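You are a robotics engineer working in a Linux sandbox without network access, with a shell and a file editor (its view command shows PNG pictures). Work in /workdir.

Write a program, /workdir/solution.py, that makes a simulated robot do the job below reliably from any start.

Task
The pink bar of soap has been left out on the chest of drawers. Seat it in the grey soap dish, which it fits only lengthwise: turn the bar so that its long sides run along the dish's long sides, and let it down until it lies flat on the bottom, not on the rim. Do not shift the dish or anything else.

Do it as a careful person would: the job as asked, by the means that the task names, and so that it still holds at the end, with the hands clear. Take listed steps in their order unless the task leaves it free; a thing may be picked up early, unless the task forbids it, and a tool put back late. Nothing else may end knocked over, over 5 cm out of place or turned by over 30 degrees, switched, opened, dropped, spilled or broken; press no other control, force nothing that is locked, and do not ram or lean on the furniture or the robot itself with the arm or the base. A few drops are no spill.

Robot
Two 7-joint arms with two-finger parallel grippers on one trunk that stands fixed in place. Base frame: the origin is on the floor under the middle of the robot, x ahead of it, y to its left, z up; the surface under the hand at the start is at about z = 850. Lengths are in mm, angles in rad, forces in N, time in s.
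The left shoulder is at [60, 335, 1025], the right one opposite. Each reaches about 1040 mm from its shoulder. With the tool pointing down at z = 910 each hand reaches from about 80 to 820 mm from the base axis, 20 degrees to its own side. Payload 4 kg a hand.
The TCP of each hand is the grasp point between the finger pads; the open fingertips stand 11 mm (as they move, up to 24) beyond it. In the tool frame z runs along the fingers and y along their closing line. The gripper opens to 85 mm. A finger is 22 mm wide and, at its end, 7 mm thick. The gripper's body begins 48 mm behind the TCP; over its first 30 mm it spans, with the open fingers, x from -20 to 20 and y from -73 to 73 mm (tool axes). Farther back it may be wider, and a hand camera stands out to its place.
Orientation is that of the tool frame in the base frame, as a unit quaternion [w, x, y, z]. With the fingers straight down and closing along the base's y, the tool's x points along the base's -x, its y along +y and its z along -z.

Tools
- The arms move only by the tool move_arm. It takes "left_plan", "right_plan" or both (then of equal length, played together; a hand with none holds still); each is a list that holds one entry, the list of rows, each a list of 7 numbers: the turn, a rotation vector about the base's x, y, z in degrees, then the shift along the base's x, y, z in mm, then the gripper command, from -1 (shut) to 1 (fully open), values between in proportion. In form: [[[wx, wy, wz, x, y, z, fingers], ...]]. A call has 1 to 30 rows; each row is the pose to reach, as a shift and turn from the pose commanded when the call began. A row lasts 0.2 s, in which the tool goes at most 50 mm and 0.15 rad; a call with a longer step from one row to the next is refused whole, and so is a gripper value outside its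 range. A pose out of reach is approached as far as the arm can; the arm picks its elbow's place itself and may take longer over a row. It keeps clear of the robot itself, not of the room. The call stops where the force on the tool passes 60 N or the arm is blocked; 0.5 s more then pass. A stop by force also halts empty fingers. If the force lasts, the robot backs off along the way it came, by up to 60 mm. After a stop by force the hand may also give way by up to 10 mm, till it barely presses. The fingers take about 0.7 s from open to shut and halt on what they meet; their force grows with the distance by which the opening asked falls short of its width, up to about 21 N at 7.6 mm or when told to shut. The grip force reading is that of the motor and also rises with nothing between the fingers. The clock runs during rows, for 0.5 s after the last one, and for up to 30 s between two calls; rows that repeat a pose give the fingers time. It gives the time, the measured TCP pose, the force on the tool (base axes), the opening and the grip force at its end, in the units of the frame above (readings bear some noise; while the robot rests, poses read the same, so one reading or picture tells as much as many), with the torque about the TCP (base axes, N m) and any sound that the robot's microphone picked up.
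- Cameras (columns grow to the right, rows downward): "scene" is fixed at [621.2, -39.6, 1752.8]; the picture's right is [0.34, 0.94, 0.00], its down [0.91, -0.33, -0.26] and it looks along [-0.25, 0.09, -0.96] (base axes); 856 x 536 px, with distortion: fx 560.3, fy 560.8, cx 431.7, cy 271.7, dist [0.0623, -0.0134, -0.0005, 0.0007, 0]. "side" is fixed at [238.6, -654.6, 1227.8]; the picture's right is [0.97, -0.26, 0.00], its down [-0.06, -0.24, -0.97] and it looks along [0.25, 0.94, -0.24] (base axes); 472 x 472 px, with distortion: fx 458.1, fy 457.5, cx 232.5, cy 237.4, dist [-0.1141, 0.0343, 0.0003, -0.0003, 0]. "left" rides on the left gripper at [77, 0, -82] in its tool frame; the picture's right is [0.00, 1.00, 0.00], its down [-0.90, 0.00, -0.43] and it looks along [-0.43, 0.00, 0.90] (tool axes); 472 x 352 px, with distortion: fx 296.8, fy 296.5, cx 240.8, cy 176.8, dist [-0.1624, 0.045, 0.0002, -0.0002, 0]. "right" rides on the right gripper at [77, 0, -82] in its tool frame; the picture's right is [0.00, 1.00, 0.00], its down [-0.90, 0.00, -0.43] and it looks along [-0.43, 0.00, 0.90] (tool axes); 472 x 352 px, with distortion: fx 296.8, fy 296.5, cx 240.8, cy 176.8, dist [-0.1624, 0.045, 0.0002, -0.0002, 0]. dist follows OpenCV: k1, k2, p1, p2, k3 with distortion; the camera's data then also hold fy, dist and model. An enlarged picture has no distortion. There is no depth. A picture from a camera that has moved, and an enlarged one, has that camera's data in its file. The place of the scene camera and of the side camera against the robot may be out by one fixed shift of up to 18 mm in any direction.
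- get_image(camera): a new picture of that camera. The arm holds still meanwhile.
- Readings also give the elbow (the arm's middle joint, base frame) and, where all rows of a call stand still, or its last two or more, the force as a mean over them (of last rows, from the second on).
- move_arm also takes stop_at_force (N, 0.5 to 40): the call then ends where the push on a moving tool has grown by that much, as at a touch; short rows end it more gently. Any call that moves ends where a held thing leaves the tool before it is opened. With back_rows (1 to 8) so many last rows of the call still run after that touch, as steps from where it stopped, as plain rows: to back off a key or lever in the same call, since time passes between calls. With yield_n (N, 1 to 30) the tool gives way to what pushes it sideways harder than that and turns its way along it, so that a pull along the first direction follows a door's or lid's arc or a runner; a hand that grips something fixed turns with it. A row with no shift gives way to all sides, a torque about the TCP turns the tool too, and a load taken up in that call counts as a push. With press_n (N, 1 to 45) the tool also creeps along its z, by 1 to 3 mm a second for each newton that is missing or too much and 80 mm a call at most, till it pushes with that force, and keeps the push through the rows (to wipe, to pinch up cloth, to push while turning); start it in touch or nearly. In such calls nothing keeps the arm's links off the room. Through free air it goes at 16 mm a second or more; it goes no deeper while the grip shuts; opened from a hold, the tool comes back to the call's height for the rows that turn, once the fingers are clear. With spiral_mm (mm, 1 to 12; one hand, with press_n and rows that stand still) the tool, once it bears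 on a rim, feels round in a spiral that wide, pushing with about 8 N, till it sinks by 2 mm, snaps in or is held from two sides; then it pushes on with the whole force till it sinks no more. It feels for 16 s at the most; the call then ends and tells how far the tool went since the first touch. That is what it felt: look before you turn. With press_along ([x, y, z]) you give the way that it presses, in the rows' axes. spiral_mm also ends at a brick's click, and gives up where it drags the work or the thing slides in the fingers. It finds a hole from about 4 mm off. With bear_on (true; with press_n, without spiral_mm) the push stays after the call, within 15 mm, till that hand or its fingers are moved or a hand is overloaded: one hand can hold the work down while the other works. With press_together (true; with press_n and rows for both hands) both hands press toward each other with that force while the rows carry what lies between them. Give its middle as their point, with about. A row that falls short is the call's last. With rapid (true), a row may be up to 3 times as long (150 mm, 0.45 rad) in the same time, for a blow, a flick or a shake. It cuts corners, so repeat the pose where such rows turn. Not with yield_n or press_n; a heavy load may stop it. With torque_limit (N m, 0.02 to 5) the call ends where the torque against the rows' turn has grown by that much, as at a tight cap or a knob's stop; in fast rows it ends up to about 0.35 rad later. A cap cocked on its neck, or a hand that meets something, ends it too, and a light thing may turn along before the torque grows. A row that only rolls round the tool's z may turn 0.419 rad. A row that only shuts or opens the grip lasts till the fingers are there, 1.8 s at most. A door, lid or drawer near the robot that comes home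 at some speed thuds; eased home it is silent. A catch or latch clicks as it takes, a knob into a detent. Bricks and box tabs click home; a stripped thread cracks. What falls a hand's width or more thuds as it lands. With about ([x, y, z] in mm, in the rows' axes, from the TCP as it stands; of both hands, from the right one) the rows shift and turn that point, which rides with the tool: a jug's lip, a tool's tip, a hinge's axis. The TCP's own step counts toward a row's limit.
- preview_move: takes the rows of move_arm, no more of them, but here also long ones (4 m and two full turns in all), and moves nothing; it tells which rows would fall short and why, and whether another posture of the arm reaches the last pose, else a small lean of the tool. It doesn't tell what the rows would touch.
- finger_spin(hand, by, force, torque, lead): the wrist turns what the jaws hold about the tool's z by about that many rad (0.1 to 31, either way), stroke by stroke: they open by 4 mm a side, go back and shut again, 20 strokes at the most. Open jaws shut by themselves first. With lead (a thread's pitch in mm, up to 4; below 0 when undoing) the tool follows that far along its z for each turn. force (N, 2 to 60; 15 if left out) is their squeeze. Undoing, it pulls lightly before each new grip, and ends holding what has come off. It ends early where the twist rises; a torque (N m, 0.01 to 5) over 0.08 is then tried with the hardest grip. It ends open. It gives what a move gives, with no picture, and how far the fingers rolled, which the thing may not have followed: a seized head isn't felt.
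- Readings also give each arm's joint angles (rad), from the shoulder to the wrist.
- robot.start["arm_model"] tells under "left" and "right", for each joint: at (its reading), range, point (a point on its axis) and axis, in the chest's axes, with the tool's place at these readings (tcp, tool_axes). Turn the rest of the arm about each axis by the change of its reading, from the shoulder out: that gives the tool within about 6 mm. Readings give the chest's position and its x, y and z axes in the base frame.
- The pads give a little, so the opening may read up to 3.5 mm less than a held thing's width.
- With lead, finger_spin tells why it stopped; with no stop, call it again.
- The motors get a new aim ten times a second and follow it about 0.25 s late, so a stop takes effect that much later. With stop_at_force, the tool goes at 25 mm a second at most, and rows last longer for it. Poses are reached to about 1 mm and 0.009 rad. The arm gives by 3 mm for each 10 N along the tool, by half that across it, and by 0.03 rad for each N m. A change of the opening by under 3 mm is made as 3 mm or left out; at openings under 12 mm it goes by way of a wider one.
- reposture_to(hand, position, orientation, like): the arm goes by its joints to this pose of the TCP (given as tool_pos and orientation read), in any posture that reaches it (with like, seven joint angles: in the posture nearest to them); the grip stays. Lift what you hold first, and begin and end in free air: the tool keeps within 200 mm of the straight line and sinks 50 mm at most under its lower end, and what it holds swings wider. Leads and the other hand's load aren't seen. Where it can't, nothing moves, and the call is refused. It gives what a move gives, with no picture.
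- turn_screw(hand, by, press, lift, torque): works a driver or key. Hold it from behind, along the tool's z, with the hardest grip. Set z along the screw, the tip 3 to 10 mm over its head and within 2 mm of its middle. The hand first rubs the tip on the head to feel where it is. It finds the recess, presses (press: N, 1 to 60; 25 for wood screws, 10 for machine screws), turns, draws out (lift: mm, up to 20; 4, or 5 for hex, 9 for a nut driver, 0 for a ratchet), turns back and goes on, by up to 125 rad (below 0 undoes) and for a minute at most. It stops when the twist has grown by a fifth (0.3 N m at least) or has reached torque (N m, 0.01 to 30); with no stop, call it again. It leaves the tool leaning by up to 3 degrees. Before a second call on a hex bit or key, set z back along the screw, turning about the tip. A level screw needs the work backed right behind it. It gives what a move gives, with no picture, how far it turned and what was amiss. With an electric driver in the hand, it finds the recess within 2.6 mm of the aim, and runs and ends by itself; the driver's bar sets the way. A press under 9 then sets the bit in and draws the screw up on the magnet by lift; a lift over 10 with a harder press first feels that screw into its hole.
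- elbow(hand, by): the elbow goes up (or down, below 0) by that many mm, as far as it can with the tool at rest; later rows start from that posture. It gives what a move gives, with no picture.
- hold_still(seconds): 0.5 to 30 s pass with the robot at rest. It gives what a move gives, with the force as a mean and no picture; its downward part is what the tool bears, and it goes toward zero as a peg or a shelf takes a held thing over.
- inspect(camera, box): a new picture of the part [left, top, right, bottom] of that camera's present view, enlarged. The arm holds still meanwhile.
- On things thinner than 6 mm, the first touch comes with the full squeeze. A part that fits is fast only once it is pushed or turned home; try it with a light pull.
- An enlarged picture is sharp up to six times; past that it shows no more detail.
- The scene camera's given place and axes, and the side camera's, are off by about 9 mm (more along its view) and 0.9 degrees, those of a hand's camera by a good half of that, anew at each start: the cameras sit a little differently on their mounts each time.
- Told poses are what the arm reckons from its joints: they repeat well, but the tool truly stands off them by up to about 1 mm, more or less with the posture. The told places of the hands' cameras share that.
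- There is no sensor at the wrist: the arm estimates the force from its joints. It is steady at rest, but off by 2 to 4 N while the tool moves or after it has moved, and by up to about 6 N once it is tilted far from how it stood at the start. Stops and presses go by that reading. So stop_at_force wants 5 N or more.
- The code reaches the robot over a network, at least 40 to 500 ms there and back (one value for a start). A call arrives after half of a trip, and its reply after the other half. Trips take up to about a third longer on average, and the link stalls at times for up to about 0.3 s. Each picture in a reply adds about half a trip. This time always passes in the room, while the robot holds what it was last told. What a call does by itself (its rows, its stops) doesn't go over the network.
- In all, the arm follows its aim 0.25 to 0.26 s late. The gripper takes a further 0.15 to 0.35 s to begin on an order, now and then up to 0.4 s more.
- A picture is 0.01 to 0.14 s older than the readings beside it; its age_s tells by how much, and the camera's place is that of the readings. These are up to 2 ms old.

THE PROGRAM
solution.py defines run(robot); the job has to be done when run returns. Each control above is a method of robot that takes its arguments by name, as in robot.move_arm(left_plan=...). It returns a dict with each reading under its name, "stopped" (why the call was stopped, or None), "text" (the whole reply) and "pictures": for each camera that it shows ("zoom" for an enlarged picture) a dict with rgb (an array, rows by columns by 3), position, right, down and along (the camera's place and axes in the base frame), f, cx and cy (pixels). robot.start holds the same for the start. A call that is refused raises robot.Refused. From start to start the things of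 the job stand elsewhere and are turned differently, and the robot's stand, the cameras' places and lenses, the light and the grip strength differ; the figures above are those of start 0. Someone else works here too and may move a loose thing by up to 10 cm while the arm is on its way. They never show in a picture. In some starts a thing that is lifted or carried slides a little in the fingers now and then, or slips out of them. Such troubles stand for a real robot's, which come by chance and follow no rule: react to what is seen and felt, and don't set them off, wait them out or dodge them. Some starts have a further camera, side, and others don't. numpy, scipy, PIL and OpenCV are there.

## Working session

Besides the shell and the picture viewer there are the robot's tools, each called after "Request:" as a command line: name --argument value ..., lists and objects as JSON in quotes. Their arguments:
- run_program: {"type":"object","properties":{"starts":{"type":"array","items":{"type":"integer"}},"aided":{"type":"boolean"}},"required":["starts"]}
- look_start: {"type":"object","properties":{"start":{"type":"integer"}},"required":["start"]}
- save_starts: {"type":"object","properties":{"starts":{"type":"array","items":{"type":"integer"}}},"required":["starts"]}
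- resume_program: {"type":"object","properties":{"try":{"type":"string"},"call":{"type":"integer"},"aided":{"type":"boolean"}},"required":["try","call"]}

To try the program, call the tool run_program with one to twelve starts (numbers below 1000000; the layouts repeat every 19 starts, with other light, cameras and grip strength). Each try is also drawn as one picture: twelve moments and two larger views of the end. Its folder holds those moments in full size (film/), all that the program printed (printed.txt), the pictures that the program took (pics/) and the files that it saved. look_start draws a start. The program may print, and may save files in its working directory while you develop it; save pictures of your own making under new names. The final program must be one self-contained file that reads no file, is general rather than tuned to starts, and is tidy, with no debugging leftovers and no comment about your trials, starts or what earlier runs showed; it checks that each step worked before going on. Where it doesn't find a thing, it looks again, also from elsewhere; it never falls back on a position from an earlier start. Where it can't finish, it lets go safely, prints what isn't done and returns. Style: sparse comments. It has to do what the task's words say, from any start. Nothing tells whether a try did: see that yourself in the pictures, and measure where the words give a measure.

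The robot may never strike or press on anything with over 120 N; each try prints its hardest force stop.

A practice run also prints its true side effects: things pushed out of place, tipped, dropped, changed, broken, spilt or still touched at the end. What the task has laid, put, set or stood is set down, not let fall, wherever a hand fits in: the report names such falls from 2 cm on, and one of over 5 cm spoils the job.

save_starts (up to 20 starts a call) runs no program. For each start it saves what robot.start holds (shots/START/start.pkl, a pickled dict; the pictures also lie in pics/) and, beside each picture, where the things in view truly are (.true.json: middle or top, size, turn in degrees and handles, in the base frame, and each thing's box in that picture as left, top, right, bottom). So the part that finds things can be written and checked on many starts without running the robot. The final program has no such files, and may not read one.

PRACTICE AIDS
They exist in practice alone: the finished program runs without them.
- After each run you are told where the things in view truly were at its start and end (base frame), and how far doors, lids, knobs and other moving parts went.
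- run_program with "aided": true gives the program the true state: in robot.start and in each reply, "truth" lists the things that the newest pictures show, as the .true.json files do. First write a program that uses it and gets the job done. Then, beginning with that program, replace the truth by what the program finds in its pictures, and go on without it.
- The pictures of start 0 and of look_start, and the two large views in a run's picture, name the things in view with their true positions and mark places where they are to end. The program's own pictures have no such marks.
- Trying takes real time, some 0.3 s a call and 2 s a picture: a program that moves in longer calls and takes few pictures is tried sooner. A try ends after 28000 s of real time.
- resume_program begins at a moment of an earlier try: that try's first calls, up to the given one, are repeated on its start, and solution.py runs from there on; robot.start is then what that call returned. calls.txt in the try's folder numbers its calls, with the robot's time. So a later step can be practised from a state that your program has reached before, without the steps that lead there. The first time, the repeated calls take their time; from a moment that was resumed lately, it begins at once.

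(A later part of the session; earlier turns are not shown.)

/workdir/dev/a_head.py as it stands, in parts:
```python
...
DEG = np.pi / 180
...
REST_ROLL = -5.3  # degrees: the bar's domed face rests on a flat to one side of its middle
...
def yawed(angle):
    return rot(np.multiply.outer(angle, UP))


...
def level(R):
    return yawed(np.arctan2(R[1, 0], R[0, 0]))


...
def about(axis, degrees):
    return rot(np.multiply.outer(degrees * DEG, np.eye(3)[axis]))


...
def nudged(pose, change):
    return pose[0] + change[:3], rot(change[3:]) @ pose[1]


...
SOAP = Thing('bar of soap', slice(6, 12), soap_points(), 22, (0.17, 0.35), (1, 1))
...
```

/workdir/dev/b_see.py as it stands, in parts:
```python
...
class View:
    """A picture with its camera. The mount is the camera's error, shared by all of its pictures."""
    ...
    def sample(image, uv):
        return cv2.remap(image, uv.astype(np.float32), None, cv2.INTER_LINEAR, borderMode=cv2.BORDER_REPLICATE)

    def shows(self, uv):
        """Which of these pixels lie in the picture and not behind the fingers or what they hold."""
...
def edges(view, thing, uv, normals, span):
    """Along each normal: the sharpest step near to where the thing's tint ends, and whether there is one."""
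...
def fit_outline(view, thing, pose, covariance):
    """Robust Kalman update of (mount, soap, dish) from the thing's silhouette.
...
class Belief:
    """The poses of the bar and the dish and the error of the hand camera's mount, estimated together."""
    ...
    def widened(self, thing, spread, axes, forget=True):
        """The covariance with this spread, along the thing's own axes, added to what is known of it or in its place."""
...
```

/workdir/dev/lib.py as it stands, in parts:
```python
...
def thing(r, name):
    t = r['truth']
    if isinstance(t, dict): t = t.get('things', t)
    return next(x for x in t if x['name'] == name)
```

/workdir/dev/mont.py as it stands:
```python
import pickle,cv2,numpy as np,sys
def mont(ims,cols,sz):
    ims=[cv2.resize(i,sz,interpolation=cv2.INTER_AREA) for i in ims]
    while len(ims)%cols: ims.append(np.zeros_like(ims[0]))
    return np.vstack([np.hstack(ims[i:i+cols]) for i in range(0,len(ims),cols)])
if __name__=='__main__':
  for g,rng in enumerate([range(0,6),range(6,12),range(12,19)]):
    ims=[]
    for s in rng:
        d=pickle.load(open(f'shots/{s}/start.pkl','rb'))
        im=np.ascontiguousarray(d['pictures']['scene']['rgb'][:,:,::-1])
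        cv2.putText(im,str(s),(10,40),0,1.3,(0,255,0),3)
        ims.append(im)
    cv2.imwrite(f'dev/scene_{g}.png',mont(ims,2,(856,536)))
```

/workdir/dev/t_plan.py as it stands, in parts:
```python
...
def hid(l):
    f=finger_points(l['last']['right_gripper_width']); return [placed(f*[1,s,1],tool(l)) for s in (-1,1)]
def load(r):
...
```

```bash
cd /workdir && cat dev/f_job.py; cat dev/z_dev.py; cat dev/x_both.py; cat dev/sub.py
```

```text
# ---------------------------------------------------------------- the job

SURVEY_Z = TOP + 425
SEARCH_SPOTS = [(470, 50), (640, 50), (520, 230), (470, -150), (680, -150), (650, 230)]


def viewpoint(eye, target, yaw):
    """The tool pose that aims the hand camera at the target from the eye, or from as near to it as the arm gets."""
    eye, level = np.r_[eye, SURVEY_Z], yawed(yaw * DEG) @ DOWN
    while True:
        turn = rot(swing(level @ CAMERA_AXIS, np.r_[target, TOP] - eye)) @ level
        pose = eye - turn @ CAMERA_PLACE, turn
        if posture(pose)[0] < 700:
            return pose
        eye[:2] += 10 * unit(SHOULDER[:2] - eye[:2])


class Job:
    def __init__(self, robot):
        self.robot = robot
        self.arm = Arm(robot, 'right')
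        self.belief = Belief()
        self.room = self.side = None
        self.held = None
        self.handled = False
        self.tried = []
        self.detours = self.nudges = 0

    @property
    def bar(self):
        """The bar's pose. Lying about level, it lies on one of its two flats."""
        place, turn = self.belief.poses[SOAP]
        if self.held is None and abs(roll_of(turn)) < 10 and abs(turn[2, 0]) < np.sin(2.5 * DEG):
            turn = level(turn) @ about(0, np.copysign(REST_ROLL, roll_of(turn)))
        return place, turn

    @property
    def dish(self):
        return self.belief.poses[DISH]

    # -------- looking

    def picture(self, box=None):
        finger = finger_points(self.arm.width)
        hidden = [placed(finger * [1, side, 1], self.arm.pose) for side in (-1, 1)]
        if box is None:
            return View(self.robot.get_image(camera='right')['pictures']['right'], self.belief.mount, hidden)
        return View(self.robot.inspect(camera='right', box=box)['pictures']['zoom'], self.belief.mount, hidden)

    def observe(self, view, thing, guess, least=0.55):
        """Fit a thing that lies free. The bar's frame is kept so that its first rest has the roll REST_ROLL."""
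        if thing is DISH:
            return self.belief.observe(view, DISH, guess, Belief.FLAT, least)
        before = self.belief.poses.get(SOAP)
        spreads = [Belief.ANYHOW] if self.handled else [Belief.RESTING, Belief.ANYHOW]
        if not any(self.belief.observe(view, SOAP, guess, spread, least) for spread in spreads):
            return False
        place, turn = self.belief.poses[SOAP]
        by_roll = before is None or (abs(roll_of(turn)) > 1.5 and not self.handled)
        if roll_of(turn) > 0 if by_roll else turn[:, 0] @ before[1][:, 0] < 0:
            self.belief.poses[SOAP] = place, turn @ about(2, 180)
        return True

    def sight(self, view, thing, near=None):
        """Find the thing in this picture and fit it in an enlarged one."""
        for guess, score in candidates(view, thing, near):
            uv = view.project(placed(thing.points, guess))
            margin = 24 * view.scale(guess[0])
            box = np.r_[np.maximum(uv.min(0) - margin, 0), np.minimum(uv.max(0) + margin, view.size)]
            if score > 0.9 and self.observe(self.picture(box.astype(int).tolist()), thing, guess):
                return True
        return False

    def rough_places(self):
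        """Where to look: where the things were last seen, or else where the scene camera shows them."""
        scene = View(self.robot.get_image(camera='scene')['pictures']['scene'], np.zeros(6))
        places = {thing: pose[0][:2] for thing, pose in self.belief.poses.items()}
        for thing in (SOAP, DISH):
            found = candidates(scene, thing)
            if found and found[0][1] > 1.45:
                places[thing] = found[0][0][0][:2]
        return places

    def survey(self):
        """Look from above, from two sides at least, till the bar, the dish and the oven are found."""
        self.rise()
        places, views, seen = self.rough_places(), [], set()

        def look(eye, target, yaw):
            self.move(viewpoint(eye, target, yaw))
            if self.arm.opening < 85:
                self.arm.grip(85)
            views.append(self.picture())
            for thing in (SOAP, DISH):
                if self.sight(views[-1], thing):
                    seen.add(thing)
                    places[thing] = self.belief.poses[thing][0][:2]

        for spot in np.array(SEARCH_SPOTS, float):
            if len(places) < 2:
                look(spot - [120, 40], spot, -30)
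        if len(places) == 2:
            look(places[SOAP] - [140, 70], places[SOAP] + [50, 0], -20)
            middle = np.array([(places[SOAP][0] + places[DISH][0]) / 2, max(places[SOAP][1], places[DISH][1])])
            look(middle - [0, 30], middle + [0, 15], -95)
            look(places[DISH] - [50, 130], places[DISH] - [40, 150], -95)
        for thing in (SOAP, DISH):
            for spot in np.array([places[thing]] * (thing in places) + SEARCH_SPOTS, float):
                if thing not in seen:
                    look(spot - [70, 70], spot, -50)
            if thing not in seen:
                raise Setback(f'the {thing.name} is nowhere to be seen')
        least = max(places[SOAP][1] + 20, places[DISH][1] + 35)
        for x, y in (None, None), (550, least), (650, least + 100), (500, least + 180):
            if self.side is None:
                if x:
                    look((x, y - 30), (x, y + 20), -90)
                self.side = oven_side(views, least)
        if self.side is None:
            raise Setback('the side of the oven could not be made out')
        self.room = Room(views, self.side, self.dish)

    def look_at_load(self):
        """Measure how the bar sits in the fingers, and then the dish under it."""
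        view, expected = self.picture(), compose(self.arm.pose, self.held)
        self.belief.assume(SOAP, expected, Belief.GRIPPED)
        if not self.belief.observe(view, SOAP, expected, Belief.GRIPPED, 0.3, PINCHED):
            raise Setback('the bar is not seen between the fingers')
        self.held = compose(inverse(self.arm.pose), self.bar)
        view.hidden.append(placed(SOAP.points, self.bar))
        guesses = [self.dish] + [guess for guess, _ in candidates(view, DISH, self.dish[0])]
        if not any(self.observe(view, DISH, guess, 0.25) for guess in guesses):
            raise Setback('the dish is no longer where it was')

    # -------- moving

    def gaps(self, path):
        spheres = hand_spheres(self.arm.width)
        if self.room is None:
            return headroom(spheres, path) + TOP - OVEN_TOP
        gap = np.minimum(self.room.clearance(spheres, path), headroom(spheres, path) - 20)
        if self.held is not None:
            bar = compose(path, self.held)
            gap = np.minimum(gap, np.minimum(self.room.clearance(BAR_SPHERES, bar), headroom(BAR_SPHERES, bar)))
            gap = np.minimum(gap, dish_gap(placed(SOAP.points, bar), self.dish, hollow=False))
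        return gap

    def move(self, goal):
        """Go through free air, the slower the closer to things, by the first route that keeps clear."""
        start = self.arm.pose
        loaded = self.held is not None
        wanted = min(25, self.gaps(joined([single(start), single(goal)])).min()) - 1
        routes = []
        for lift, shift, upright in itertools.product((0, 10, 45) if loaded else (0, 50, 110), (0, 25, 60, 110, 170),
                                                      (self.held[1], DOWN) if loaded else (DOWN,)):
            first, last = ((pose[0] + [0, -shift, lift], pose[1]) for pose in (start, goal))
            for long_way in (False, True):
                path = joined([between(start, first), between(first, last, upright, long_way), between(last, goal)])
                stretch, _, roll = posture(path)
                if stretch.max() < max(734, stretch[0] + 1) and abs(np.diff(roll)).max() < 1:
                    gap = self.gaps(path)
                    cost = max(wanted - gap.min(), 0) + (shift / 40 + lift / 5 if loaded else (shift + lift) / 100)
                    if gap.min() > min(wanted, 0):
                        routes.append((cost, path, gap))
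                    break
        for _, path, gap in sorted(routes, key=lambda route: route[0])[:6]:
            if self.arm.reaches(path):
                near = np.array([gap[max(i - 10, 0):i + 20].min() for i in range(len(gap))])
                self.arm.follow(path, np.clip(4 + 0.7 * near, 4, 16 if loaded else 30))
                if self.arm.state['stopped'] or not close(self.arm.pose, goal, 6, 3):
                    raise Setback(self.arm.state['stopped'] or 'the arm fell short of its goal')
                return
        raise Setback('there is no clear route')

    def feel(self, goal, force=6):
        """Go slowly and stop at a touch. Returns by how much the tool is short of the goal."""
        self.arm.go(goal, 5, stop_at_force=force)
        return np.linalg.norm(self.arm.pose[0] - goal[0])

    def rise(self):
        place, turn = self.arm.pose
        if place[2] < TOP + 76:
            self.arm.go(backed((place, turn), (place[2] - TOP - 78) / min(turn[2, 2], -0.7)), 8)
        if self.room is None and place[2] < OVEN_TOP + 60:
            self.arm.go((np.r_[place[:2], OVEN_TOP + 60], turn), 30)

    def park_left(self):
        left = Arm(self.robot, 'left')
        place, turn = left.pose
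        height = max(place[2], OVEN_TOP + 100)
        left.go((np.r_[place[:2], height], turn), 30)
        left.go((np.array([230, 400, height + 20]), turn), 30)

    def close_in(self, options):
        """Hover behind the best of the options, look at the bar and choose again, till the choice stands."""
        pose, tried = None, list(self.tried)

        def price(way):
            cost = way[0] + sum(4 * close(way[1], old, 15, 12) for old in tried)
            return cost + (4 * turn_between(way[1], pose) if pose else 0)

        for _ in range(5):
            found = options(self.bar)
            if not found:
                raise Setback('the hand does not fit at the bar')
            _, pose, opening, sequel = min(found, key=price)
            self.tried.append(pose)
            if close(self.arm.pose, backed(pose, HOVER), 12, 9) and self.arm.opening == opening:
                self.arm.go(backed(pose, 35), 8)
                return pose, sequel
            self.move(backed(pose, HOVER))
            self.arm.grip(opening)
            if not self.sight(self.picture(), SOAP, self.bar[0]):
                raise Setback('the bar is no longer where it was')
        raise Setback('the hand could not be lined up with the bar')

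    def arrive(self, pose):
        """Go the last of the way to the bar and see that it still lies as it did."""
        before = self.bar
        if self.feel(pose, 8) > 3:
            self.handled = True
            raise Setback('the fingers met something on their way to the bar')
        seen = self.belief.observe(self.picture(), SOAP, before, Belief.FLAT, 0.3)
        if not seen or np.linalg.norm(self.bar[0] - before[0]) > 4:
            raise Setback('the bar was moved')
        self.handled = True

    # -------- handling

    def slide(self, options):
        first, strokes = self.close_in(options)
        self.arrive(raised(first, 9))
        self.feel(raised(first, -6), 5)
        self.arm.press(DRAG_FORCE)
        sunk = self.arm.pose[0] - first[0]
        for place, turn in strokes:
            if not self.arm.state['stopped']:
                self.arm.go((place + sunk, turn), 4, press_n=DRAG_FORCE, press_along=[0, 0, -1])
        self.belief.assume(SOAP, compose(self.arm.pose, compose(inverse(first), self.bar)), Belief.ANYHOW)
        self.arm.ease_off()
        self.arm.go(raised(self.arm.pose, 8), 3)

    def check_grip(self):
        if not 50 < self.arm.width < 59:
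            raise Setback('the bar is not in the fingers')

    def pick(self, planner):
        grasp, seat = self.close_in(planner.grasps)
        self.arrive(grasp)
        self.arm.grip(0)
        self.check_grip()
        place, turn = compose(inverse(self.arm.pose), self.bar)
        self.held = place * [1, 0, 1], rot(swing(turn[:, 0], turn[:, 0] * [1, 0, 1])) @ turn
        self.arm.go(raised(self.arm.pose, max(CARRY_Z - self.bar[0][2], 15)), 8)
        self.check_grip()
        return seat

    def seat(self, goal):
        """Carry the bar over the dish, line the two up by sight and let it down."""
        def above():
            return raised(goal, CARRY_Z - compose(goal, self.held)[0][2])

        for _ in range(6):
            self.move(above())
            self.check_grip()
            self.look_at_load()
            poses, costs, early = Planner(self.room, self.dish).seatings(inverse(self.held))
            best = np.argmin(costs + 3 * turn_between(poses, goal))
            if not np.isfinite(costs[best]):
                raise Setback('the bar cannot be seated with this grip')
            goal = chosen(poses, best)
            if close(self.arm.pose, above(), 7, 5):
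                break
        else:
            raise Setback('the bar could not be lined up with the dish')
        self.arm.go(raised(goal, 22), 4)
        self.feel(raised(goal, 0 if early[best] else -2), 5)
        self.check_grip()
        if self.arm.pose[0][2] > goal[0][2] + 6:
            self.arm.go(raised(self.arm.pose, 25), 5)
            raise Setback('the bar caught on the dish')
        self.release()

    def release(self):
        self.belief.assume(SOAP, compose(self.arm.pose, self.held), Belief.ANYHOW)
        self.held = None
        self.arm.grip(RELEASE_OPENING)
        self.arm.go(backed(self.arm.pose, 15), 3)
        self.rise()

    def set_down(self):
        """Put the held bar on a free spot of the chest."""
        for pose in Planner(self.room, self.dish).rests(self.arm.pose, self.held)[:8]:
            with contextlib.suppress(Setback):
                self.move(raised(pose, CARRY_Z - TOP - SOAP.half[2]))
                break
        if self.arm.width > 45:
            self.feel(raised(self.arm.pose, TOP + 12 - compose(self.arm.pose, self.held)[0][2]), 5)
        self.release()

    def let_go(self):
        """After a setback: set down what is held, and draw back."""
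        if self.held is not None and self.arm.width > 45:
            self.set_down()
        elif self.held is not None:
            self.release()
        elif self.arm.opening == 0:
            self.arm.grip(APPROACH_OPENING)
        self.rise()

    def seated(self):
        place, turn = compose(inverse(self.dish), self.bar)
        low = self.bar[0][2] < RIBS + SOAP.half[2] + 4.5 and abs(turn[2, 0]) < np.sin(5 * DEG)
        lengthwise = abs(place[0]) < 12 and abs(place[1]) < 13 and abs(turn[1, 0]) < np.sin(12 * DEG)
        return low and lengthwise and abs(roll_of(self.bar[1])) < 11

    def step(self):
        """Look, and do what is next. Returns whether the job is done."""
        self.survey()
        planner = Planner(self.room, self.dish, 14 + 25 * self.detours)
        if self.seated():
            aside = abs((self.bar[0] - self.dish[0]) @ self.dish[1][:, 1])
            if (roll_of(self.bar[1]) < 0 and aside < 5.5) or self.nudges == 3 or not planner.settles(self.bar):
                return True
            self.nudges += 1
            self.slide(planner.settles)
        elif planner.grasps(self.bar):
            goal = self.pick(planner)
            if goal:
                self.seat(goal)
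            else:
                self.detours += 1
                self.set_down()
        else:
            self.slide(planner.settles if planner.from_dish(self.bar[0][None]) < -10 else planner.drags)
        self.rise()
        self.sight(self.picture(), SOAP, self.bar[0])
        return False


def run(robot):
    job = Job(robot)
    job.park_left()
    for _ in range(12):
        try:
            if job.step():
                print('The bar of soap lies flat in the dish.')
                return
        except (Setback, robot.Refused) as why:
            print(f'Setback: {why}.')
            with contextlib.suppress(robot.Refused):
                job.let_go()
    print('Not done: the bar of soap was not seen lying flat in the dish.')



# ================================================================ development harness
import pickle, time, traceback
np.set_printoptions(precision=1, suppress=True, linewidth=200)
LOG = []; TRUTH = {}; JOB = []


class Spy:
    def __init__(s, r):
        s.r = r; s.start = r.start; s.Refused = r.Refused; s.last = r.start; s.note(r.start); s.n = 0
    def note(s, reply):
        for t in reply.get('truth') or []: TRUTH[t['name']] = t
    def __getattr__(s, name):
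        def call(**kw):
            out = getattr(s.r, name)(**kw); s.note(out); s.n += 1
            if name == 'move_arm':
                s.last = out
                if VERBOSE > 1 and JOB and JOB[0].held is not None and 'bar of soap' in TRUTH:
                    P = Arm.pose.fget(type('A', (), dict(state=out, hand='right'))); t = TRUTH['bar of soap']
                    print('    # held true', (np.array(t['centre']) - P[0]) @ P[1], 'est', JOB[0].held[0], brief(t), 'dish', brief(TRUTH['soap dish']))
                if VERBOSE > 1: print('      mv', s.n, out['time'], out['right_tool_pos'], out['right_ft_force'], out['right_gripper_width'], (out['stopped'] or '')[:130], 'q7 %.2f/%.2f' % (out['right_joint angles'][6], posture(Arm.pose.fget(type('A', (), dict(state=out, hand='right'))))[2]))
            if name in ('get_image', 'inspect'):
                LOG.append(dict(tag=kw['camera'] + ('z' if name == 'inspect' else '') + str(s.n), pic=list(out['pictures'].values())[0], last={k: v for k, v in s.last.items() if k != 'pictures'}, truth=out.get('truth'), held=JOB[0].held if JOB else None, mount=JOB[0].belief.mount.copy() if JOB else None))
            return out
        return call


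def brief(t): return f"{np.array(t['centre']).astype(int)} y{t['yaw']:.0f} t{t['tilt']}"
_observe = Belief.observe
def observe(self, view, thing, guess, *a, **k):
    ok = _observe(self, view, thing, guess, *a, **k)
    LOG[-1].setdefault('fits', []).append((thing.name, ok, self.poses[thing] if ok else guess, self.mount.copy()))
    t = TRUTH.get(thing.name)
    if ok and t and VERBOSE:
        p = self.poses[thing]
        print('   ', LOG[-1]['tag'], thing.name[-4:], 'err', p[0] - t['centre'], '%.1f' % (wrap(lean_and_yaw(p[1])[1] - t['yaw'] * DEG, np.pi) / DEG), 'roll %.1f pitch %.1f /%d' % (roll_of(p[1]) * np.sign(p[1][:, 0] @ yawed(t['yaw'] * DEG)[:, 0]), np.arcsin(p[1][2, 0]) / DEG, t['tilt']), 'z %d' % t['centre'][2])
    elif VERBOSE and not ok: print('   ', LOG[-1]['tag'], thing.name[-4:], 'no fit')
    return ok
Belief.observe = observe
_side = oven_side
def oven_side(views, least):
    y = _side(views, least); t = TRUTH.get('mini oven temperature dial')
    pickle.dump((views, least, t and t['centre'][1] - 33), open('oven.pkl', 'wb')) if False else None
    LOG[-1]['oven'] = (least, y, t and t['centre'][1] - 33, JOB[0].belief.mount.copy())
    if VERBOSE: print('  oven', y and round(y, 1), t and t['centre'][1] - 33)
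    return t['centre'][1] - 33 if CHEAT_OVEN else y
def wrap_method(name):
    f = getattr(Job, name)
    def g(self, *a, **k):
        try: return f(self, *a, **k)
        finally:
            if VERBOSE: print(' ', name, 't%.0f' % self.arm.state['time'], 'w', self.arm.width, *[brief(TRUTH[n]) for n in ('bar of soap', 'soap dish') if n in TRUTH])
    setattr(Job, name, g)
for _n in ('slide', 'pick', 'seat', 'set_down', 'let_go'): wrap_method(_n)
_init = Job.__init__
def init(self, robot): _init(self, robot); JOB[:] = [self]
Job.__init__ = init
_run = run
def run(robot):
    import sys, io
    t0 = time.process_time(); real = sys.stdout; sys.stdout = buf = io.StringIO()
    try: (EXPERIMENT or _run)(Spy(robot))
    except Exception: traceback.print_exc(limit=-4, file=__import__('sys').stdout)
    print('cpu %.0f' % (time.process_time() - t0))
    pickle.dump(LOG, open('log.pkl', 'wb')); sys.stdout = real; open('full.txt', 'w').write(buf.getvalue())
    print('\n'.join(l for l in buf.getvalue().splitlines() if not l.startswith(('    right', '      mv', '    oven', '    #') + QUIET)))
EXPERIMENT = None
QUIET = ('  oven',)
_seatings = Planner.seatings
def seatings(self, grip):
    p, c, e = _seatings(self, grip)
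    flip, mirror, extra, shift = combinations((0, 180), (0, 1), (0, -2, 2.5, 5, 10, 16), (0, -2, 2, -4, 4))
    return p, c + 14 * (1 - mirror), e
Planner.seatings = seatings
def EXPERIMENT(robot):
    job = Job(robot); job.park_left(); job.step(); job.survey()
    planner = Planner(job.room, job.dish)
    for k in range(3):
        t0 = dict(TRUTH['bar of soap'])
        try:
            job.slide(planner.settles)
            job.rise(); job.arm.robot.hold_still(seconds=2); job.sight(job.picture(), SOAP, job.bar[0])
        except Setback as e:
            print('setback', e); job.let_go(); job.survey()
        print('TRIAL', brief(t0), '->', brief(TRUTH['bar of soap']), 'dish', brief(TRUTH['soap dish']))
for _n in ('slide',): setattr(Job, _n, getattr(Job, _n).__closure__[0].cell_contents)
_ci = Job.close_in
def close_in(self, o):
    r = _ci(self, o)
    if isinstance(r[1], list): print('  plan', r[0][0], [s[0] for s in r[1]], 'z', r[0][1][:, 2], 'bar y', self.bar[1][:, 1], 'stretch', posture(r[0])[0], self.arm.opening)
    return r
Job.close_in = close_in
def sub(f,a,b):
    f='/workdir/dev/'+f; s=open(f).read(); assert s.count(a)==1,(f,a,s.count(a)); open(f,'w').write(s.replace(a,b))
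def cut(f,a,b,new):
    f='/workdir/dev/'+f; s=open(f).read(); assert s.count(a)==1,(f,a); i=s.index(a); j=s.index(b,i) if b else len(s); open(f,'w').write(s[:i]+new+s[j:])
```

```bash
cd /workdir && ls runs | tail -8; grep -v '^    right' runs/034_start62/full.txt | tail -120 | cut -c1-220
```

```text
032_start57
032_start64
032_start65
033_start42
033_start47
033_start49
033_start62
034_start62
      mv 1 1.4 [334.1, -173.7, 1184.0] [0.0, 0.3, 0.2] 85.1  q7 2.63/2.61
      mv 2 4.1 [334.1, -173.8, 1184.0] [0.1, 0.9, 0.1] 85.1  q7 2.63/2.61
      mv 5 7.5 [543.3, -22.6, 1195.8] [-0.6, -0.5, -2.3] 85.1  q7 2.44/2.45
      mv 10 11.9 [672.7, -18.7, 1164.1] [-0.1, -2.7, -3.6] 85.1  q7 1.32/1.30
      mv 15 15.4 [680.0, -246.6, 1171.0] [1.5, -0.2, -1.2] 85.1  q7 1.64/1.60
  oven 125.5 126.0
      mv 19 24.9 [658.9, 51.3, 929.5] [0.1, -0.1, -1.2] 85.1  q7 -1.03/-1.13
      mv 20 26.1 [659.0, 51.3, 929.7] [0.1, -0.1, -1.3] 69.9  q7 -1.03/-1.13
      mv 23 28.4 [654.6, 58.2, 911.1] [0.1, 0.1, -1.2] 70.4  q7 -1.02/-1.19
      mv 24 30.6 [655.5, 61.7, 875.2] [0.9, -1.2, -0.8] 69.9  q7 -1.00/-1.19
      mv 26 32.7 [656.0, 61.6, 875.6] [0.6, -1.2, -1.2] 55.2  q7 -1.00/-1.19
    # held true [-0.3 -0.6 11.7] est [ 0.  -0.  10.4] [657  64 902] y-36 t5 dish [798 -62 862] y101 t0
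      mv 27 34.3 [656.0, 62.2, 913.5] [1.8, -0.8, -3.3] 54.7  q7 -1.03/-1.19
  pick t34 w 54.7 [657  64 902] y-36 t5 [798 -62 862] y101 t0
    # held true [-0.8  0.6 11.7] est [ 0.  -0.  10.4] [801 -62 901] y-79 t13 dish [798 -62 862] y101 t0
      mv 29 39.2 [798.7, -63.2, 912.5] [-1.3, 0.3, -2.0] 54.7  q7 -1.66/-1.75
    # held true [-1.  -0.  11.6] est [ 0.3  0.9 10.9] [802 -60 902] y-79 t14 dish [798 -62 862] y101 t0
      mv 31 40.7 [799.1, -61.7, 913.2] [-0.4, 1.6, -4.2] 54.7  q7 -1.65/-1.75
    # held true [-0.4  0.4 12.1] est [ 0.3  0.9 10.9] [802 -61 878] y-79 t16 dish [798 -62 862] y101 t0
      mv 32 42.3 [799.4, -62.1, 889.8] [1.1, -0.4, -5.1] 54.5  q7 -1.62/-1.75
      mv 33 43.8 [799.4, -62.2, 890.1] [1.3, -0.6, -4.5] 59.6  q7 -1.62/-1.75
      mv 34 45.5 [795.5, -63.5, 904.8] [1.1, 0.9, -1.7] 59.6  q7 -1.62/-1.75
      mv 35 47.0 [789.8, -64.5, 928.0] [-0.3, -0.6, -2.9] 59.6  q7 -1.63/-1.75
  seat t47 w 59.6 [805 -60 874] y-79 t0 [798 -62 862] y101 t0
      mv 40 53.0 [705.9, -114.7, 1068.3] [-0.6, -0.8, -1.4] 59.6  q7 0.64/0.52
      mv 41 57.5 [622.3, -164.7, 1208.7] [0.4, -0.6, -2.0] 59.6  q7 2.76/2.76
      mv 42 58.6 [622.2, -164.6, 1208.6] [0.6, -0.6, -1.9] 85.1  q7 2.76/2.76
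      mv 47 63.1 [713.3, -142.5, 1167.6] [-0.9, -0.8, -1.9] 85.1  q7 1.56/1.55
      mv 52 66.0 [681.7, -246.6, 1169.8] [-0.6, 0.3, -2.6] 85.1  q7 1.63/1.61
      mv 57 70.8 [792.4, -63.0, 954.1] [1.6, -0.7, -2.1] 85.1  q7 -0.02/-0.23
      mv 58 72.0 [792.3, -62.5, 955.0] [0.9, 0.0, -2.1] 76.4  q7 -0.02/-0.24
      mv 61 73.9 [800.9, -62.3, 937.3] [0.4, 0.9, -2.0] 76.4  q7 -0.02/-0.24
  plan [814.6 -59.5 905.2] [array([801. , -62.1, 904.1]), array([809.9, -60.4, 904.1])] z [ 0.4  0.1 -0.9] bar y [ 1.   0.2 -0.1] stretch 698.7689245761125 76
      mv 62 75.7 [814.1, -58.8, 913.6] [1.6, -1.7, -2.5] 76.4  q7 -0.04/-0.23
      mv 64 77.1 [814.8, -59.5, 902.7] [-0.7, 1.0, 0.8] 76.8  q7 0.00/-0.22
      mv 65 78.7 [816.6, -59.1, 900.2] [-1.7, -0.4, 9.0] 79.1  q7 0.00/-0.22
      mv 66 80.6 [804.8, -61.3, 899.8] [4.2, 0.2, 10.7] 79.6  q7 0.01/-0.24
      mv 67 81.6 [809.3, -60.2, 898.3] [-1.2, -2.1, 11.2] 80.0  q7 -0.00/-0.23
      mv 68 88.1 [809.4, -60.4, 898.5] [2.0, -1.3, 5.3] 80.0  q7 -0.00/-0.23
      mv 69 89.3 [808.5, -60.8, 901.1] [-0.6, -0.9, -0.2] 77.3  q7 -0.01/-0.22
      mv 70 90.2 [800.8, -62.8, 915.6] [0.2, 0.1, -3.3] 75.9 stopped in row 3 (right hand): the held thing left the tool; the commanded pose is now the measured one q7 -0.01/-0.23
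TRIAL [805 -60 874] y-79 t0 -> [791 -65 874] y-79 t0 dish [797 -62 862] y101 t0
      mv 75 94.7 [793.1, -86.7, 958.4] [0.5, -1.2, -2.5] 75.9  q7 0.00/-0.11
      mv 76 95.5 [793.1, -86.3, 958.0] [1.4, 0.3, -3.7] 75.9  q7 0.00/-0.11
      mv 80 97.8 [777.0, -47.0, 961.1] [-0.5, -0.4, -2.0] 75.9  q7 -0.10/-0.32
      mv 81 98.6 [777.1, -47.0, 961.1] [-0.5, -0.5, -2.1] 75.9  q7 -0.10/-0.32
      mv 85 100.5 [772.3, -68.6, 953.9] [0.2, 0.3, -3.2] 75.9  q7 0.02/-0.33
      mv 86 101.3 [772.5, -69.2, 953.9] [0.9, 0.7, -3.3] 75.9  q7 0.02/-0.33
      mv 89 103.2 [781.2, -68.1, 935.1] [0.7, -0.2, -3.8] 75.9  q7 0.04/-0.29
  plan [799.2 -64.7 905.4] [array([799.3, -62.4, 904.3]), array([808.1, -60.8, 904.3])] z [ 0.5  0.1 -0.9] bar y [ 1.   0.2 -0.1] stretch 652.111050563829 76
      mv 90 105.0 [800.2, -65.3, 914.4] [1.2, 1.0, -2.6] 75.9  q7 0.04/-0.29
      mv 92 106.6 [799.5, -63.9, 903.0] [3.1, 0.3, -0.5] 76.8  q7 0.05/-0.31
      mv 93 108.1 [801.3, -63.3, 900.2] [1.6, -0.2, 8.5] 79.1  q7 0.05/-0.31
      mv 94 109.1 [802.2, -63.0, 899.5] [0.8, -2.6, 12.0] 80.0  q7 0.05/-0.30
      mv 95 110.9 [808.4, -58.2, 889.2] [2.0, 1.2, 2.7] 78.0  q7 0.04/-0.27
      mv 96 117.5 [806.8, -57.8, 890.1] [1.0, 0.7, -4.7] 77.3  q7 0.04/-0.28
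      mv 97 118.7 [806.8, -58.7, 898.3] [1.2, 1.1, -2.7] 85.1 stopped in row 3 (right hand): the held thing left the tool; the commanded pose is now the measured one q7 0.04/-0.28
      mv 98 120.3 [790.3, -62.1, 928.2] [1.4, -2.9, -2.7] 76.4  q7 0.04/-0.28
TRIAL [791 -65 874] y-79 t0 -> [784 -61 874] y-79 t0 dish [794 -62 862] y101 t0
      mv 103 124.8 [766.9, -85.2, 952.2] [0.0, 0.3, -2.9] 76.4  q7 0.24/0.00
      mv 104 125.6 [766.9, -85.3, 952.7] [-0.1, 0.7, -2.6] 76.4  q7 0.24/0.00
      mv 108 128.1 [754.2, -47.6, 956.1] [-0.4, 1.0, -2.4] 76.4  q7 -0.16/-0.71
      mv 109 128.8 [754.2, -47.6, 956.1] [-0.5, 1.0, -2.5] 76.4  q7 -0.16/-0.71
      mv 113 131.4 [774.8, -88.6, 962.4] [-0.5, -0.7, -2.8] 76.4  q7 0.24/0.09
      mv 114 132.2 [774.8, -88.5, 962.4] [-0.7, -0.7, -2.6] 76.4  q7 0.24/0.09
      mv 118 134.7 [755.4, -49.9, 956.0] [0.3, 0.2, -2.6] 76.4  q7 -0.09/-0.65
      mv 119 135.4 [755.8, -50.6, 955.8] [0.7, 0.1, -2.4] 76.4  q7 -0.09/-0.64
      mv 123 138.0 [775.8, -90.0, 962.2] [0.6, 0.4, -2.7] 76.4  q7 0.25/0.12
      mv 124 138.7 [775.6, -89.6, 961.8] [0.4, 0.5, -2.6] 76.4  q7 0.25/0.12
setback the hand could not be lined up with the bar
  let_go t139 w 76.4 [784 -61 874] y-79 t0 [794 -62 862] y101 t0
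      mv 129 145.8 [620.2, -160.8, 1206.3] [-0.3, -0.2, -2.7] 76.4  q7 2.70/2.74
      mv 130 147.4 [619.8, -161.6, 1206.4] [-0.6, 0.4, -2.4] 85.1  q7 2.70/2.74
      mv 135 151.9 [708.2, -141.2, 1166.3] [-0.9, 0.4, -2.9] 85.1  q7 1.51/1.52
      mv 140 154.6 [677.4, -246.1, 1171.1] [0.0, 1.9, -4.5] 85.1  q7 1.60/1.60
TRIAL [784 -61 874] y-79 t0 -> [784 -61 874] y-79 t0 dish [794 -62 862] y101 t0
cpu 23
```

```bash
cd /workdir && grep -n 'right' runs/034_start62/full.txt | grep -v mv | tail -22 | cut -c1-200; cat dev/t_fit.py
```

```text
42:    rightz50 dish err [-1.2 -1.2 -0.5] -0.4 roll 0.2 pitch -0.3 /0 z 862
44:    rightz54 soap err [-0.4 -1.1  0.8] -0.7 roll -4.8 pitch 0.4 /0 z 874
45:    rightz55 dish err [-0.7 -0.8 -0.5] -0.4 roll 0.2 pitch -0.3 /0 z 862
48:    rightz60 soap err [-0.1 -1.3  1.2] -0.5 roll -5.4 pitch -0.2 /0 z 874
52:    right63 soap err [ 0.2 -1.3  1.3] -0.6 roll -6.1 pitch -0.1 /0 z 874
60:    rightz73 soap err [ 1.3 -1.6  4.8] -1.2 roll -12.4 pitch -13.6 /0 z 874
64:    rightz78 soap err [ 1.8 -1.5 10.1] 0.7 roll -5.8 pitch -15.7 /0 z 874
67:    rightz83 soap err [ 0.5 -0.5  1.5] -0.6 roll -5.9 pitch 1.4 /0 z 874
70:    rightz88 soap err [ 0.3 -1.2  1.2] -0.5 roll -5.3 pitch -0.8 /0 z 874
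74:    right91 soap err [ 0.4 -0.9  1.2] -0.5 roll -6.6 pitch -0.4 /0 z 874
82:    rightz101 soap err [ 0.6 -2.3  5. ] -0.4 roll -8.5 pitch 14.8 /0 z 874
86:    rightz106 soap err [-1.2 -2.3 10. ] -2.4 roll 1.9 pitch -15.3 /0 z 874
89:    rightz111 soap err [-2.3 -1.  11.6] 2.2 roll 4.1 pitch 17.1 /0 z 874
92:    rightz116 soap err [ 0.8 -2.2  9.6] -0.7 roll -1.9 pitch -13.8 /0 z 874
95:    rightz121 soap err [-2.1 -1.6 11.4] 2.3 roll 4.1 pitch 18.0 /0 z 874
98:    rightz126 soap err [ 0.7 -2.2  9.5] -0.6 roll -1.8 pitch -13.2 /0 z 874
103:    rightz132 soap err [-1.1 -1.1 -0.5] 0.9 roll 3.4 pitch 1.8 /0 z 874
104:    rightz133 dish err [-1.2 -1.1 -0.3] -0.2 roll 0.1 pitch -0.3 /0 z 862
106:    rightz137 soap err [ 0.1 -1.4 -0.9] -0.1 roll 3.6 pitch -0.9 /0 z 874
107:    rightz138 dish err [-0.9 -1.7 -0.5] -0.1 roll 0.2 pitch -0.3 /0 z 862
109:    rightz142 soap err [ 0.4 -0.6 -0.8] -0.1 roll -0.7 pitch -0.2 /0 z 874
110:    rightz143 dish err [-0.7 -1.3 -0.5] -0.1 roll 0.2 pitch -0.3 /0 z 862
import sys; sys.path.insert(0,'/workdir/dev')
from t_plan import *
from mont import mont
L=pickle.load(open(sys.argv[1]+'/log.pkl','rb')); ims=[]
for tag in sys.argv[2:]:
    l=[l for l in L if l['tag']==tag][0]
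    im=np.ascontiguousarray(l['pic']['rgb'][:,:,::-1]); k=min(640/im.shape[1],480/im.shape[0]); im=cv2.resize(im,None,fx=k,fy=k,interpolation=cv2.INTER_CUBIC)
    for n,ok,p,m in l.get('fits',[]):
        v=View(l['pic'],m,hid(l)); th=SOAP if 'bar' in n else DISH
        pts,_=outline(v,th,p); uv=v.project(placed(pts,p))
        for u,s in zip(uv,v.shows(uv)): cv2.circle(im,tuple(((u+.5)*k).astype(int).tolist()),1,(0,255,0) if s and ok else (0,0,255),-1)
    c=np.zeros((480,640,3),np.uint8); c[:im.shape[0],:im.shape[1]]=im[:480,:640]; cv2.putText(c,tag,(5,20),0,.6,(0,255,0),2); ims.append(c)
cv2.imwrite('/workdir/dev/m.png',mont(ims,min(len(ims),2),(640,480)))
```

```bash
cd /workdir && python3 dev/t_fit.py runs/034_start62 rightz73 rightz78 rightz106 rightz111
```

```text
(no output)
```

View /workdir/dev/m.png

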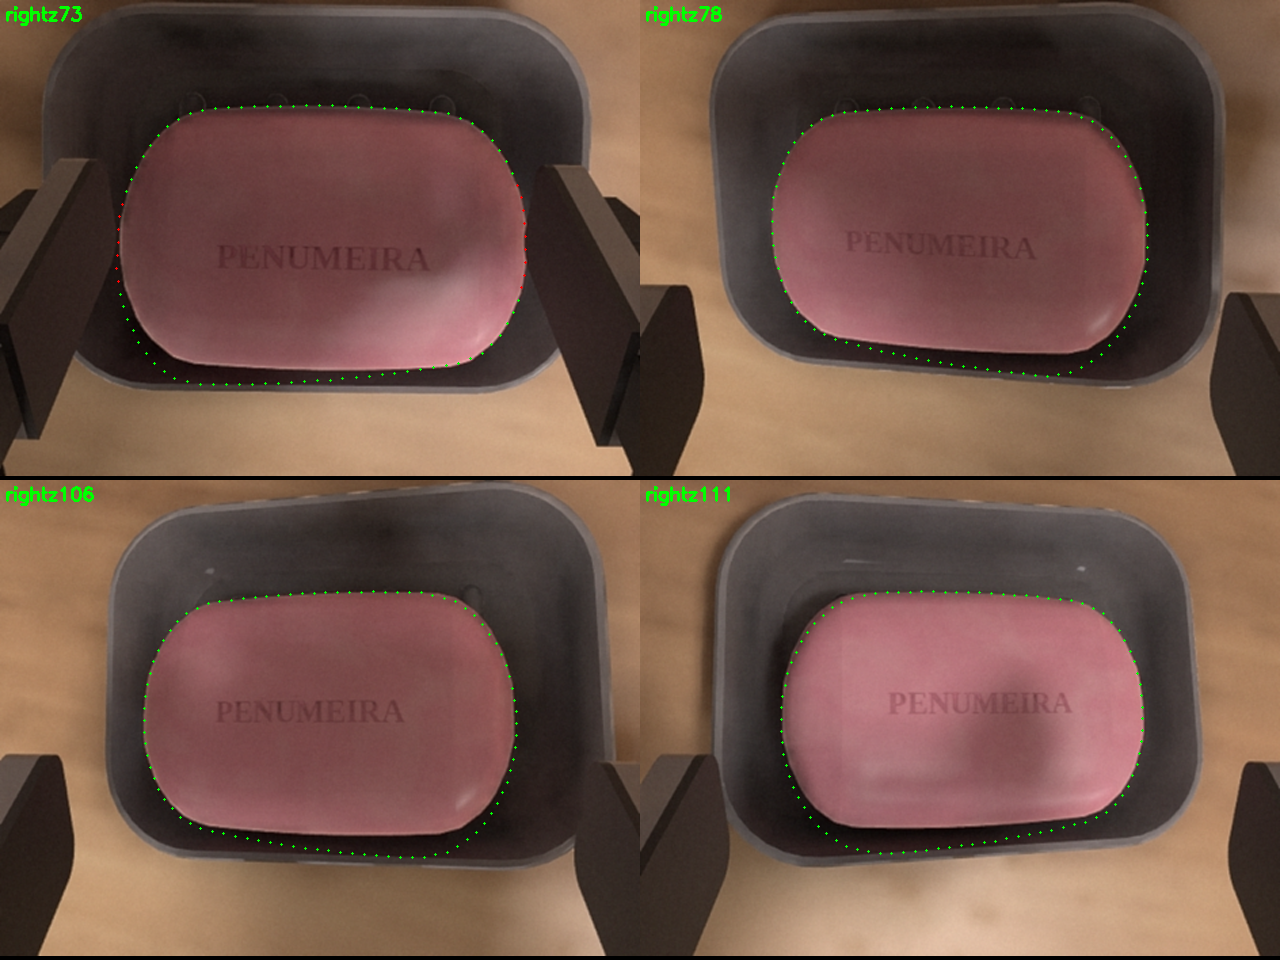

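```bash
cd /workdir && cat dev/t_plan.py; ls runs | wc -l; ls runs/*/log.pkl | wc -l; du -sh runs; nproc; ls runs | tr '\n' ' '
```

```text
import pickle,sys,time,glob
exec(''.join(open('/workdir/dev/'+f).read() for f in ('a_head.py','b_see.py','c_room.py','d_arm.py','e_plan.py')))
np.set_printoptions(precision=1,suppress=True,linewidth=200)
def tool(l):
    q=l['last']['right_orientation']; return np.array(l['last']['right_tool_pos']),Rotation.from_quat(q[1:]+q[:1]).as_matrix()
def hid(l):
    f=finger_points(l['last']['right_gripper_width']); return [placed(f*[1,s,1],tool(l)) for s in (-1,1)]
def load(r):
    L=pickle.load(open(r+'/log.pkl','rb')); k=[i for i,l in enumerate(L) if 'oven' in l][0]
    least,_,y0,mount=L[k]['oven']
    views=[View(l['pic'],mount,hid(l)) for l in L[:k+1] if l['tag'].startswith('right') and not l['tag'].startswith('rightz')]
    P={}
    for l in L[:k+1]:
        for n,ok,p,m in l.get('fits',[]):
            if ok: P[n]=p
    bar=P['bar of soap']
    if roll_of(bar[1])>0: bar=bar[0],bar[1]@about(2,180)
    return views,least,y0,bar,P['soap dish'],L
if __name__=='__main__':
  for r in sys.argv[1:]:
    views,least,y0,bar,dish,L=load(r); room=Room(views,y0,dish); t=time.time(); P=Planner(room,dish,14); G=P.grasps(bar)
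    print(r,'back',room.back,'grasps',len(G),'direct',sum(g[3] is not None for g in G),'ease %.1f'%P.ease(bar),'seat min %.1f'%P.grips[3].min(),'%.1fs'%(time.time()-t),end=' ')
    t=time.time()
    if not G:
        D=P.drags(bar); b=min(D,key=lambda w:w[0]); print('drags',len(D),'%.1f'%b[0],b[2],b[3][0][0]-b[1][0],'%.0f'%(turn_between(b[1],b[3][0])/DEG),'%.1fs'%(time.time()-t))
    else:
        b=min(G,key=lambda w:w[0]); held=compose(inverse(b[1]),bar); R=P.rests(b[1],held); s=compose(R[0],held)
        print('best direct',b[3] is not None,'rests',len(R),s[0],'%.0f'%(lean_and_yaw(s[1])[1]/DEG),'ease %.1f'%P.ease(s),'%.1fs'%(time.time()-t))
100
95
4.7G	runs
2
002_start0 003_start7 004_start7 005_start7 006_start19 006_start20 006_start21 006_start22 006_start23 006_start24 009_start14 010_start31 010_start33 010_start35 011_start33 012_start0 012_start1 012_start2 012_start3 012_start5 012_start7 013_start24 013_start26 013_start4 013_start6 013_start8 013_start9 014_start10 014_start11 014_start12 014_start13 014_start14 014_start15 014_start16 014_start17 014_start18 015_start29 015_start30 015_start31 015_start32 015_start34 015_start35 015_start36 015_start37 016_start40 016_start42 016_start47 017_start38 017_start41 017_start43 017_start45 017_start46 018_start38 019_start38 019_start47 020_start38 021_start38 022_start42 022_start43 022_start47 022_start57 023_start42 023_start47 023_start49 023_start62 024_start47 024_start48 024_start62 025_start48 025_start50 025_start51 025_start52 025_start53 025_start54 026_start25 026_start28 026_start39 026_start44 027_start28 027_start52 027_start58 027_start60 028_start60 028_start61 028_start64 028_start66 029_start60 029_start61 029_start62 029_start64 030_start64 031_start64 032_start57 032_start64 032_start65 033_start42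 033_start47 033_start49 033_start62 034_start62 
```

```bash
cd /workdir && cat > dev/t_collect.py <<'E'
import sys; sys.path.insert(0,'/workdir/dev')
from t_plan import *
import random; random.seed(1)
out=[]
for r in sorted(glob.glob('runs/0[123]*')):
    if r<'runs/013': continue
    try: L=pickle.load(open(r+'/log.pkl','rb'))
    except Exception: continue
    cand={'in':[],'out':[]}
    for l in L:
        if not l['tag'].startswith('right') or not l.get('truth') or l['held'] is not None: continue
        t=[t for t in l['truth'] if t['name']=='bar of soap']
        f=[f for f in l.get('fits',[]) if 'bar' in f[0]]
        if not t or not f or t[0]['tilt']>11: continue
        z=t[0]['centre'][2]
        k='in' if 873<=z<=875 else 'out' if z<=866 else None
        if k: cand[k].append(dict(run=r,tag=l['tag'],pic=l['pic'],last=l['last'],mount=f[-1][3],t=t[0],kind=k,close=l['last']['right_tool_pos'][2]<1020))
    for k,c in cand.items():
        for cl in (True,False):
            cc=[x for x in c if x['close']==cl]; random.shuffle(cc); out+=cc[:(5 if k=='in' and cl else 1)]
pickle.dump(out,open('dev/edges.pkl','wb'))
import collections; print(collections.Counter((x['kind'],x['close']) for x in out))
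E
python3 dev/t_collect.py
cat > dev/t_edge.py <<'E'
import sys; sys.path.insert(0,'/workdir/dev')
from t_plan import *
import t_plan
D=pickle.load(open('/workdir/dev/edges.pkl','rb'))
def evaluate(name, show=False):
    rng=np.random.default_rng(0); R={}
    for x in D:
        v=View(x['pic'],x['mount'],hid(x)); t=x['t']
        true=np.array(t['centre'],float),yawed(t['yaw']*DEG)@about(0,REST_ROLL*(1 if t['tilt']<5 else -1))
        g=true[0]+np.r_[rng.normal(0,2.5,2),0],level(true[1])@about(2,rng.normal(0,3))
        b=Belief(); b.covariance[:6,:6]*=0.1
        ch,cov,vis,fit=t_plan.fit_outline(v,SOAP,g,b.widened(SOAP,Belief.ANYHOW,g[1]))
        p=nudged(g,ch[SOAP.slot]); e=p[0]-true[0]
        R.setdefault((x['kind'],x['close']),[]).append((np.hypot(*e[:2]),abs(e[2]),abs(np.arcsin(p[1][2,0])/DEG),fit/max(vis,.01)))
        if show and (abs(e[2])>4 or fit<.65*vis): print(x['run'],x['tag'],x['kind'],e,'%.1f %.2f %.2f'%(np.arcsin(p[1][2,0])/DEG,vis,fit))
    print(name)
    for k,r in sorted(R.items()):
        r=np.array(r); print('  ',k,len(r),'xy %.2f z %.2f pitch %.2f fit %.3f | z>4: %d pitch>5: %d fit<.6: %d'%(*r.mean(0),(r[:,1]>4).sum(),(r[:,2]>5).sum(),(r[:,3]<.6).sum()))
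if __name__=='__main__': evaluate('now',len(sys.argv)>1)
E
time python3 dev/t_edge.py
```

```text
Counter({('in', True): 159, ('out', False): 73, ('out', True): 61, ('in', False): 50})
now
   ('in', False) 50 xy 1.06 z 1.12 pitch 0.64 fit 0.987 | z>4: 0 pitch>5: 1 fit<.6: 0
   ('in', True) 159 xy 1.03 z 1.63 pitch 1.93 fit 0.924 | z>4: 12 pitch>5: 18 fit<.6: 0
   ('out', False) 73 xy 2.95 z 0.53 pitch 0.79 fit 0.994 | z>4: 1 pitch>5: 0 fit<.6: 0
   ('out', True) 61 xy 1.07 z 0.41 pitch 0.72 fit 0.993 | z>4: 0 pitch>5: 0 fit<.6: 0
real	0m22.460s
user	0m19.977s
sys	0m0.260s
```

```bash
cd /workdir && cat > dev/t_edge2.py <<'E'
import sys; sys.path.insert(0,'/workdir/dev')
from t_edge import *
def make(k,power,local):
  def edges(view, thing, uv, normals, span):
    t = np.arange(-span - 8, span + 8, 0.5)
    lines = uv[:, None] + normals[:, None] * t[:, None]
    along = (normals[:, ::-1] * [-1, 1])[:, None]
    image = np.dstack([view.tint @ thing.contrast, view.logs])
    profiles = np.mean([view.sample(image, lines + k * along) for k in range(-2, 3)], 0)
    light = profiles[..., 1:].mean(-1)
    ref = light[:, :4].mean(1, keepdims=True) if local else np.median(light[:, 0])
    tint = profiles[..., 0] * np.minimum(np.exp(light - ref) / k, 1) ** power
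    drop = -10 * gaussian_filter1d(tint, 4, axis=1, order=1) * (abs(t) < span + 2) * view.shows(lines)
    slope = gaussian_filter1d(profiles[..., 1:], 1.5, axis=1, order=1)
    sharp = np.linalg.norm(slope - 0.7 * slope.mean(-1, keepdims=True), axis=-1)
    window = np.exp(-0.5 * ((t - t[drop.argmax(1), None] - 0.5) / 2) ** 2)
    peak = np.clip((sharp * window).argmax(1), 1, len(t) - 2)
    before, top, after = (sharp[np.arange(len(uv)), peak + k] for k in (-1, 0, 1))
    fine = np.clip(0.5 * (before - after) / np.minimum(before - 2 * top + after, -1e-6), -1, 1)
    return uv + normals * (t[peak] + 0.5 * fine)[:, None], drop.max(1) > 0.08
  return edges
for a in eval(sys.argv[1]):
    t_plan.edges=make(*a); evaluate(str(a),len(sys.argv)>2)
E
python3 dev/t_edge2.py "[(1,1,True),(.7,1,True),(.7,2,True)]" & python3 dev/t_edge2.py "[(1,1,False),(.7,1,False),(.7,2,False)]" > /tmp/b.txt; wait; cat /tmp/b.txt
```

```text
(1, 1, True)
   ('in', False) 50 xy 1.04 z 1.11 pitch 0.59 fit 0.995 | z>4: 0 pitch>5: 1 fit<.6: 0
   ('in', True) 159 xy 0.92 z 0.97 pitch 0.45 fit 0.984 | z>4: 0 pitch>5: 1 fit<.6: 0
   ('out', False) 73 xy 3.03 z 0.61 pitch 0.97 fit 0.989 | z>4: 1 pitch>5: 2 fit<.6: 0
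   ('out', True) 61 xy 1.07 z 0.39 pitch 0.69 fit 0.990 | z>4: 0 pitch>5: 0 fit<.6: 0
(0.7, 1, True)
   ('in', False) 50 xy 1.04 z 1.09 pitch 0.56 fit 0.996 | z>4: 0 pitch>5: 1 fit<.6: 0
   ('in', True) 159 xy 0.91 z 0.95 pitch 0.42 fit 0.984 | z>4: 0 pitch>5: 1 fit<.6: 0
   ('out', False) 73 xy 3.03 z 0.67 pitch 0.90 fit 0.991 | z>4: 1 pitch>5: 1 fit<.6: 0
   ('out', True) 61 xy 1.07 z 0.41 pitch 0.72 fit 0.993 | z>4: 0 pitch>5: 0 fit<.6: 0
(0.7, 2, True)
   ('in', False) 50 xy 1.04 z 1.11 pitch 0.60 fit 0.992 | z>4: 0 pitch>5: 1 fit<.6: 0
   ('in', True) 159 xy 0.91 z 0.98 pitch 0.42 fit 0.992 | z>4: 0 pitch>5: 1 fit<.6: 0
   ('out', False) 73 xy 3.09 z 0.69 pitch 1.01 fit 0.986 | z>4: 1 pitch>5: 2 fit<.6: 0
   ('out', True) 61 xy 1.07 z 0.43 pitch 0.83 fit 0.991 | z>4: 0 pitch>5: 1 fit<.6: 0
(1, 1, False)
   ('in', False) 50 xy 1.04 z 1.10 pitch 0.58 fit 0.995 | z>4: 0 pitch>5: 1 fit<.6: 0
   ('in', True) 159 xy 0.92 z 0.98 pitch 0.46 fit 0.980 | z>4: 0 pitch>5: 1 fit<.6: 0
   ('out', False) 73 xy 3.03 z 0.61 pitch 1.00 fit 0.988 | z>4: 1 pitch>5: 2 fit<.6: 0
   ('out', True) 61 xy 1.07 z 0.39 pitch 0.69 fit 0.989 | z>4: 0 pitch>5: 0 fit<.6: 0
(0.7, 1, False)
   ('in', False) 50 xy 1.04 z 1.08 pitch 0.56 fit 0.995 | z>4: 0 pitch>5: 1 fit<.6: 0
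   ('in', True) 159 xy 0.93 z 1.01 pitch 0.64 fit 0.974 | z>4: 1 pitch>5: 4 fit<.6: 0
   ('out', False) 73 xy 2.98 z 0.56 pitch 0.92 fit 0.989 | z>4: 1 pitch>5: 1 fit<.6: 0
   ('out', True) 61 xy 1.07 z 0.40 pitch 0.71 fit 0.991 | z>4: 0 pitch>5: 0 fit<.6: 0
(0.7, 2, False)
   ('in', False) 50 xy 1.04 z 1.11 pitch 0.63 fit 0.994 | z>4: 0 pitch>5: 1 fit<.6: 0
   ('in', True) 159 xy 0.91 z 1.03 pitch 0.53 fit 0.980 | z>4: 1 pitch>5: 3 fit<.6: 1
   ('out', False) 73 xy 3.17 z 0.81 pitch 1.04 fit 0.962 | z>4: 3 pitch>5: 3 fit<.6: 0
   ('out', True) 61 xy 1.06 z 0.40 pitch 0.72 fit 0.979 | z>4: 0 pitch>5: 0 fit<.6: 0
```

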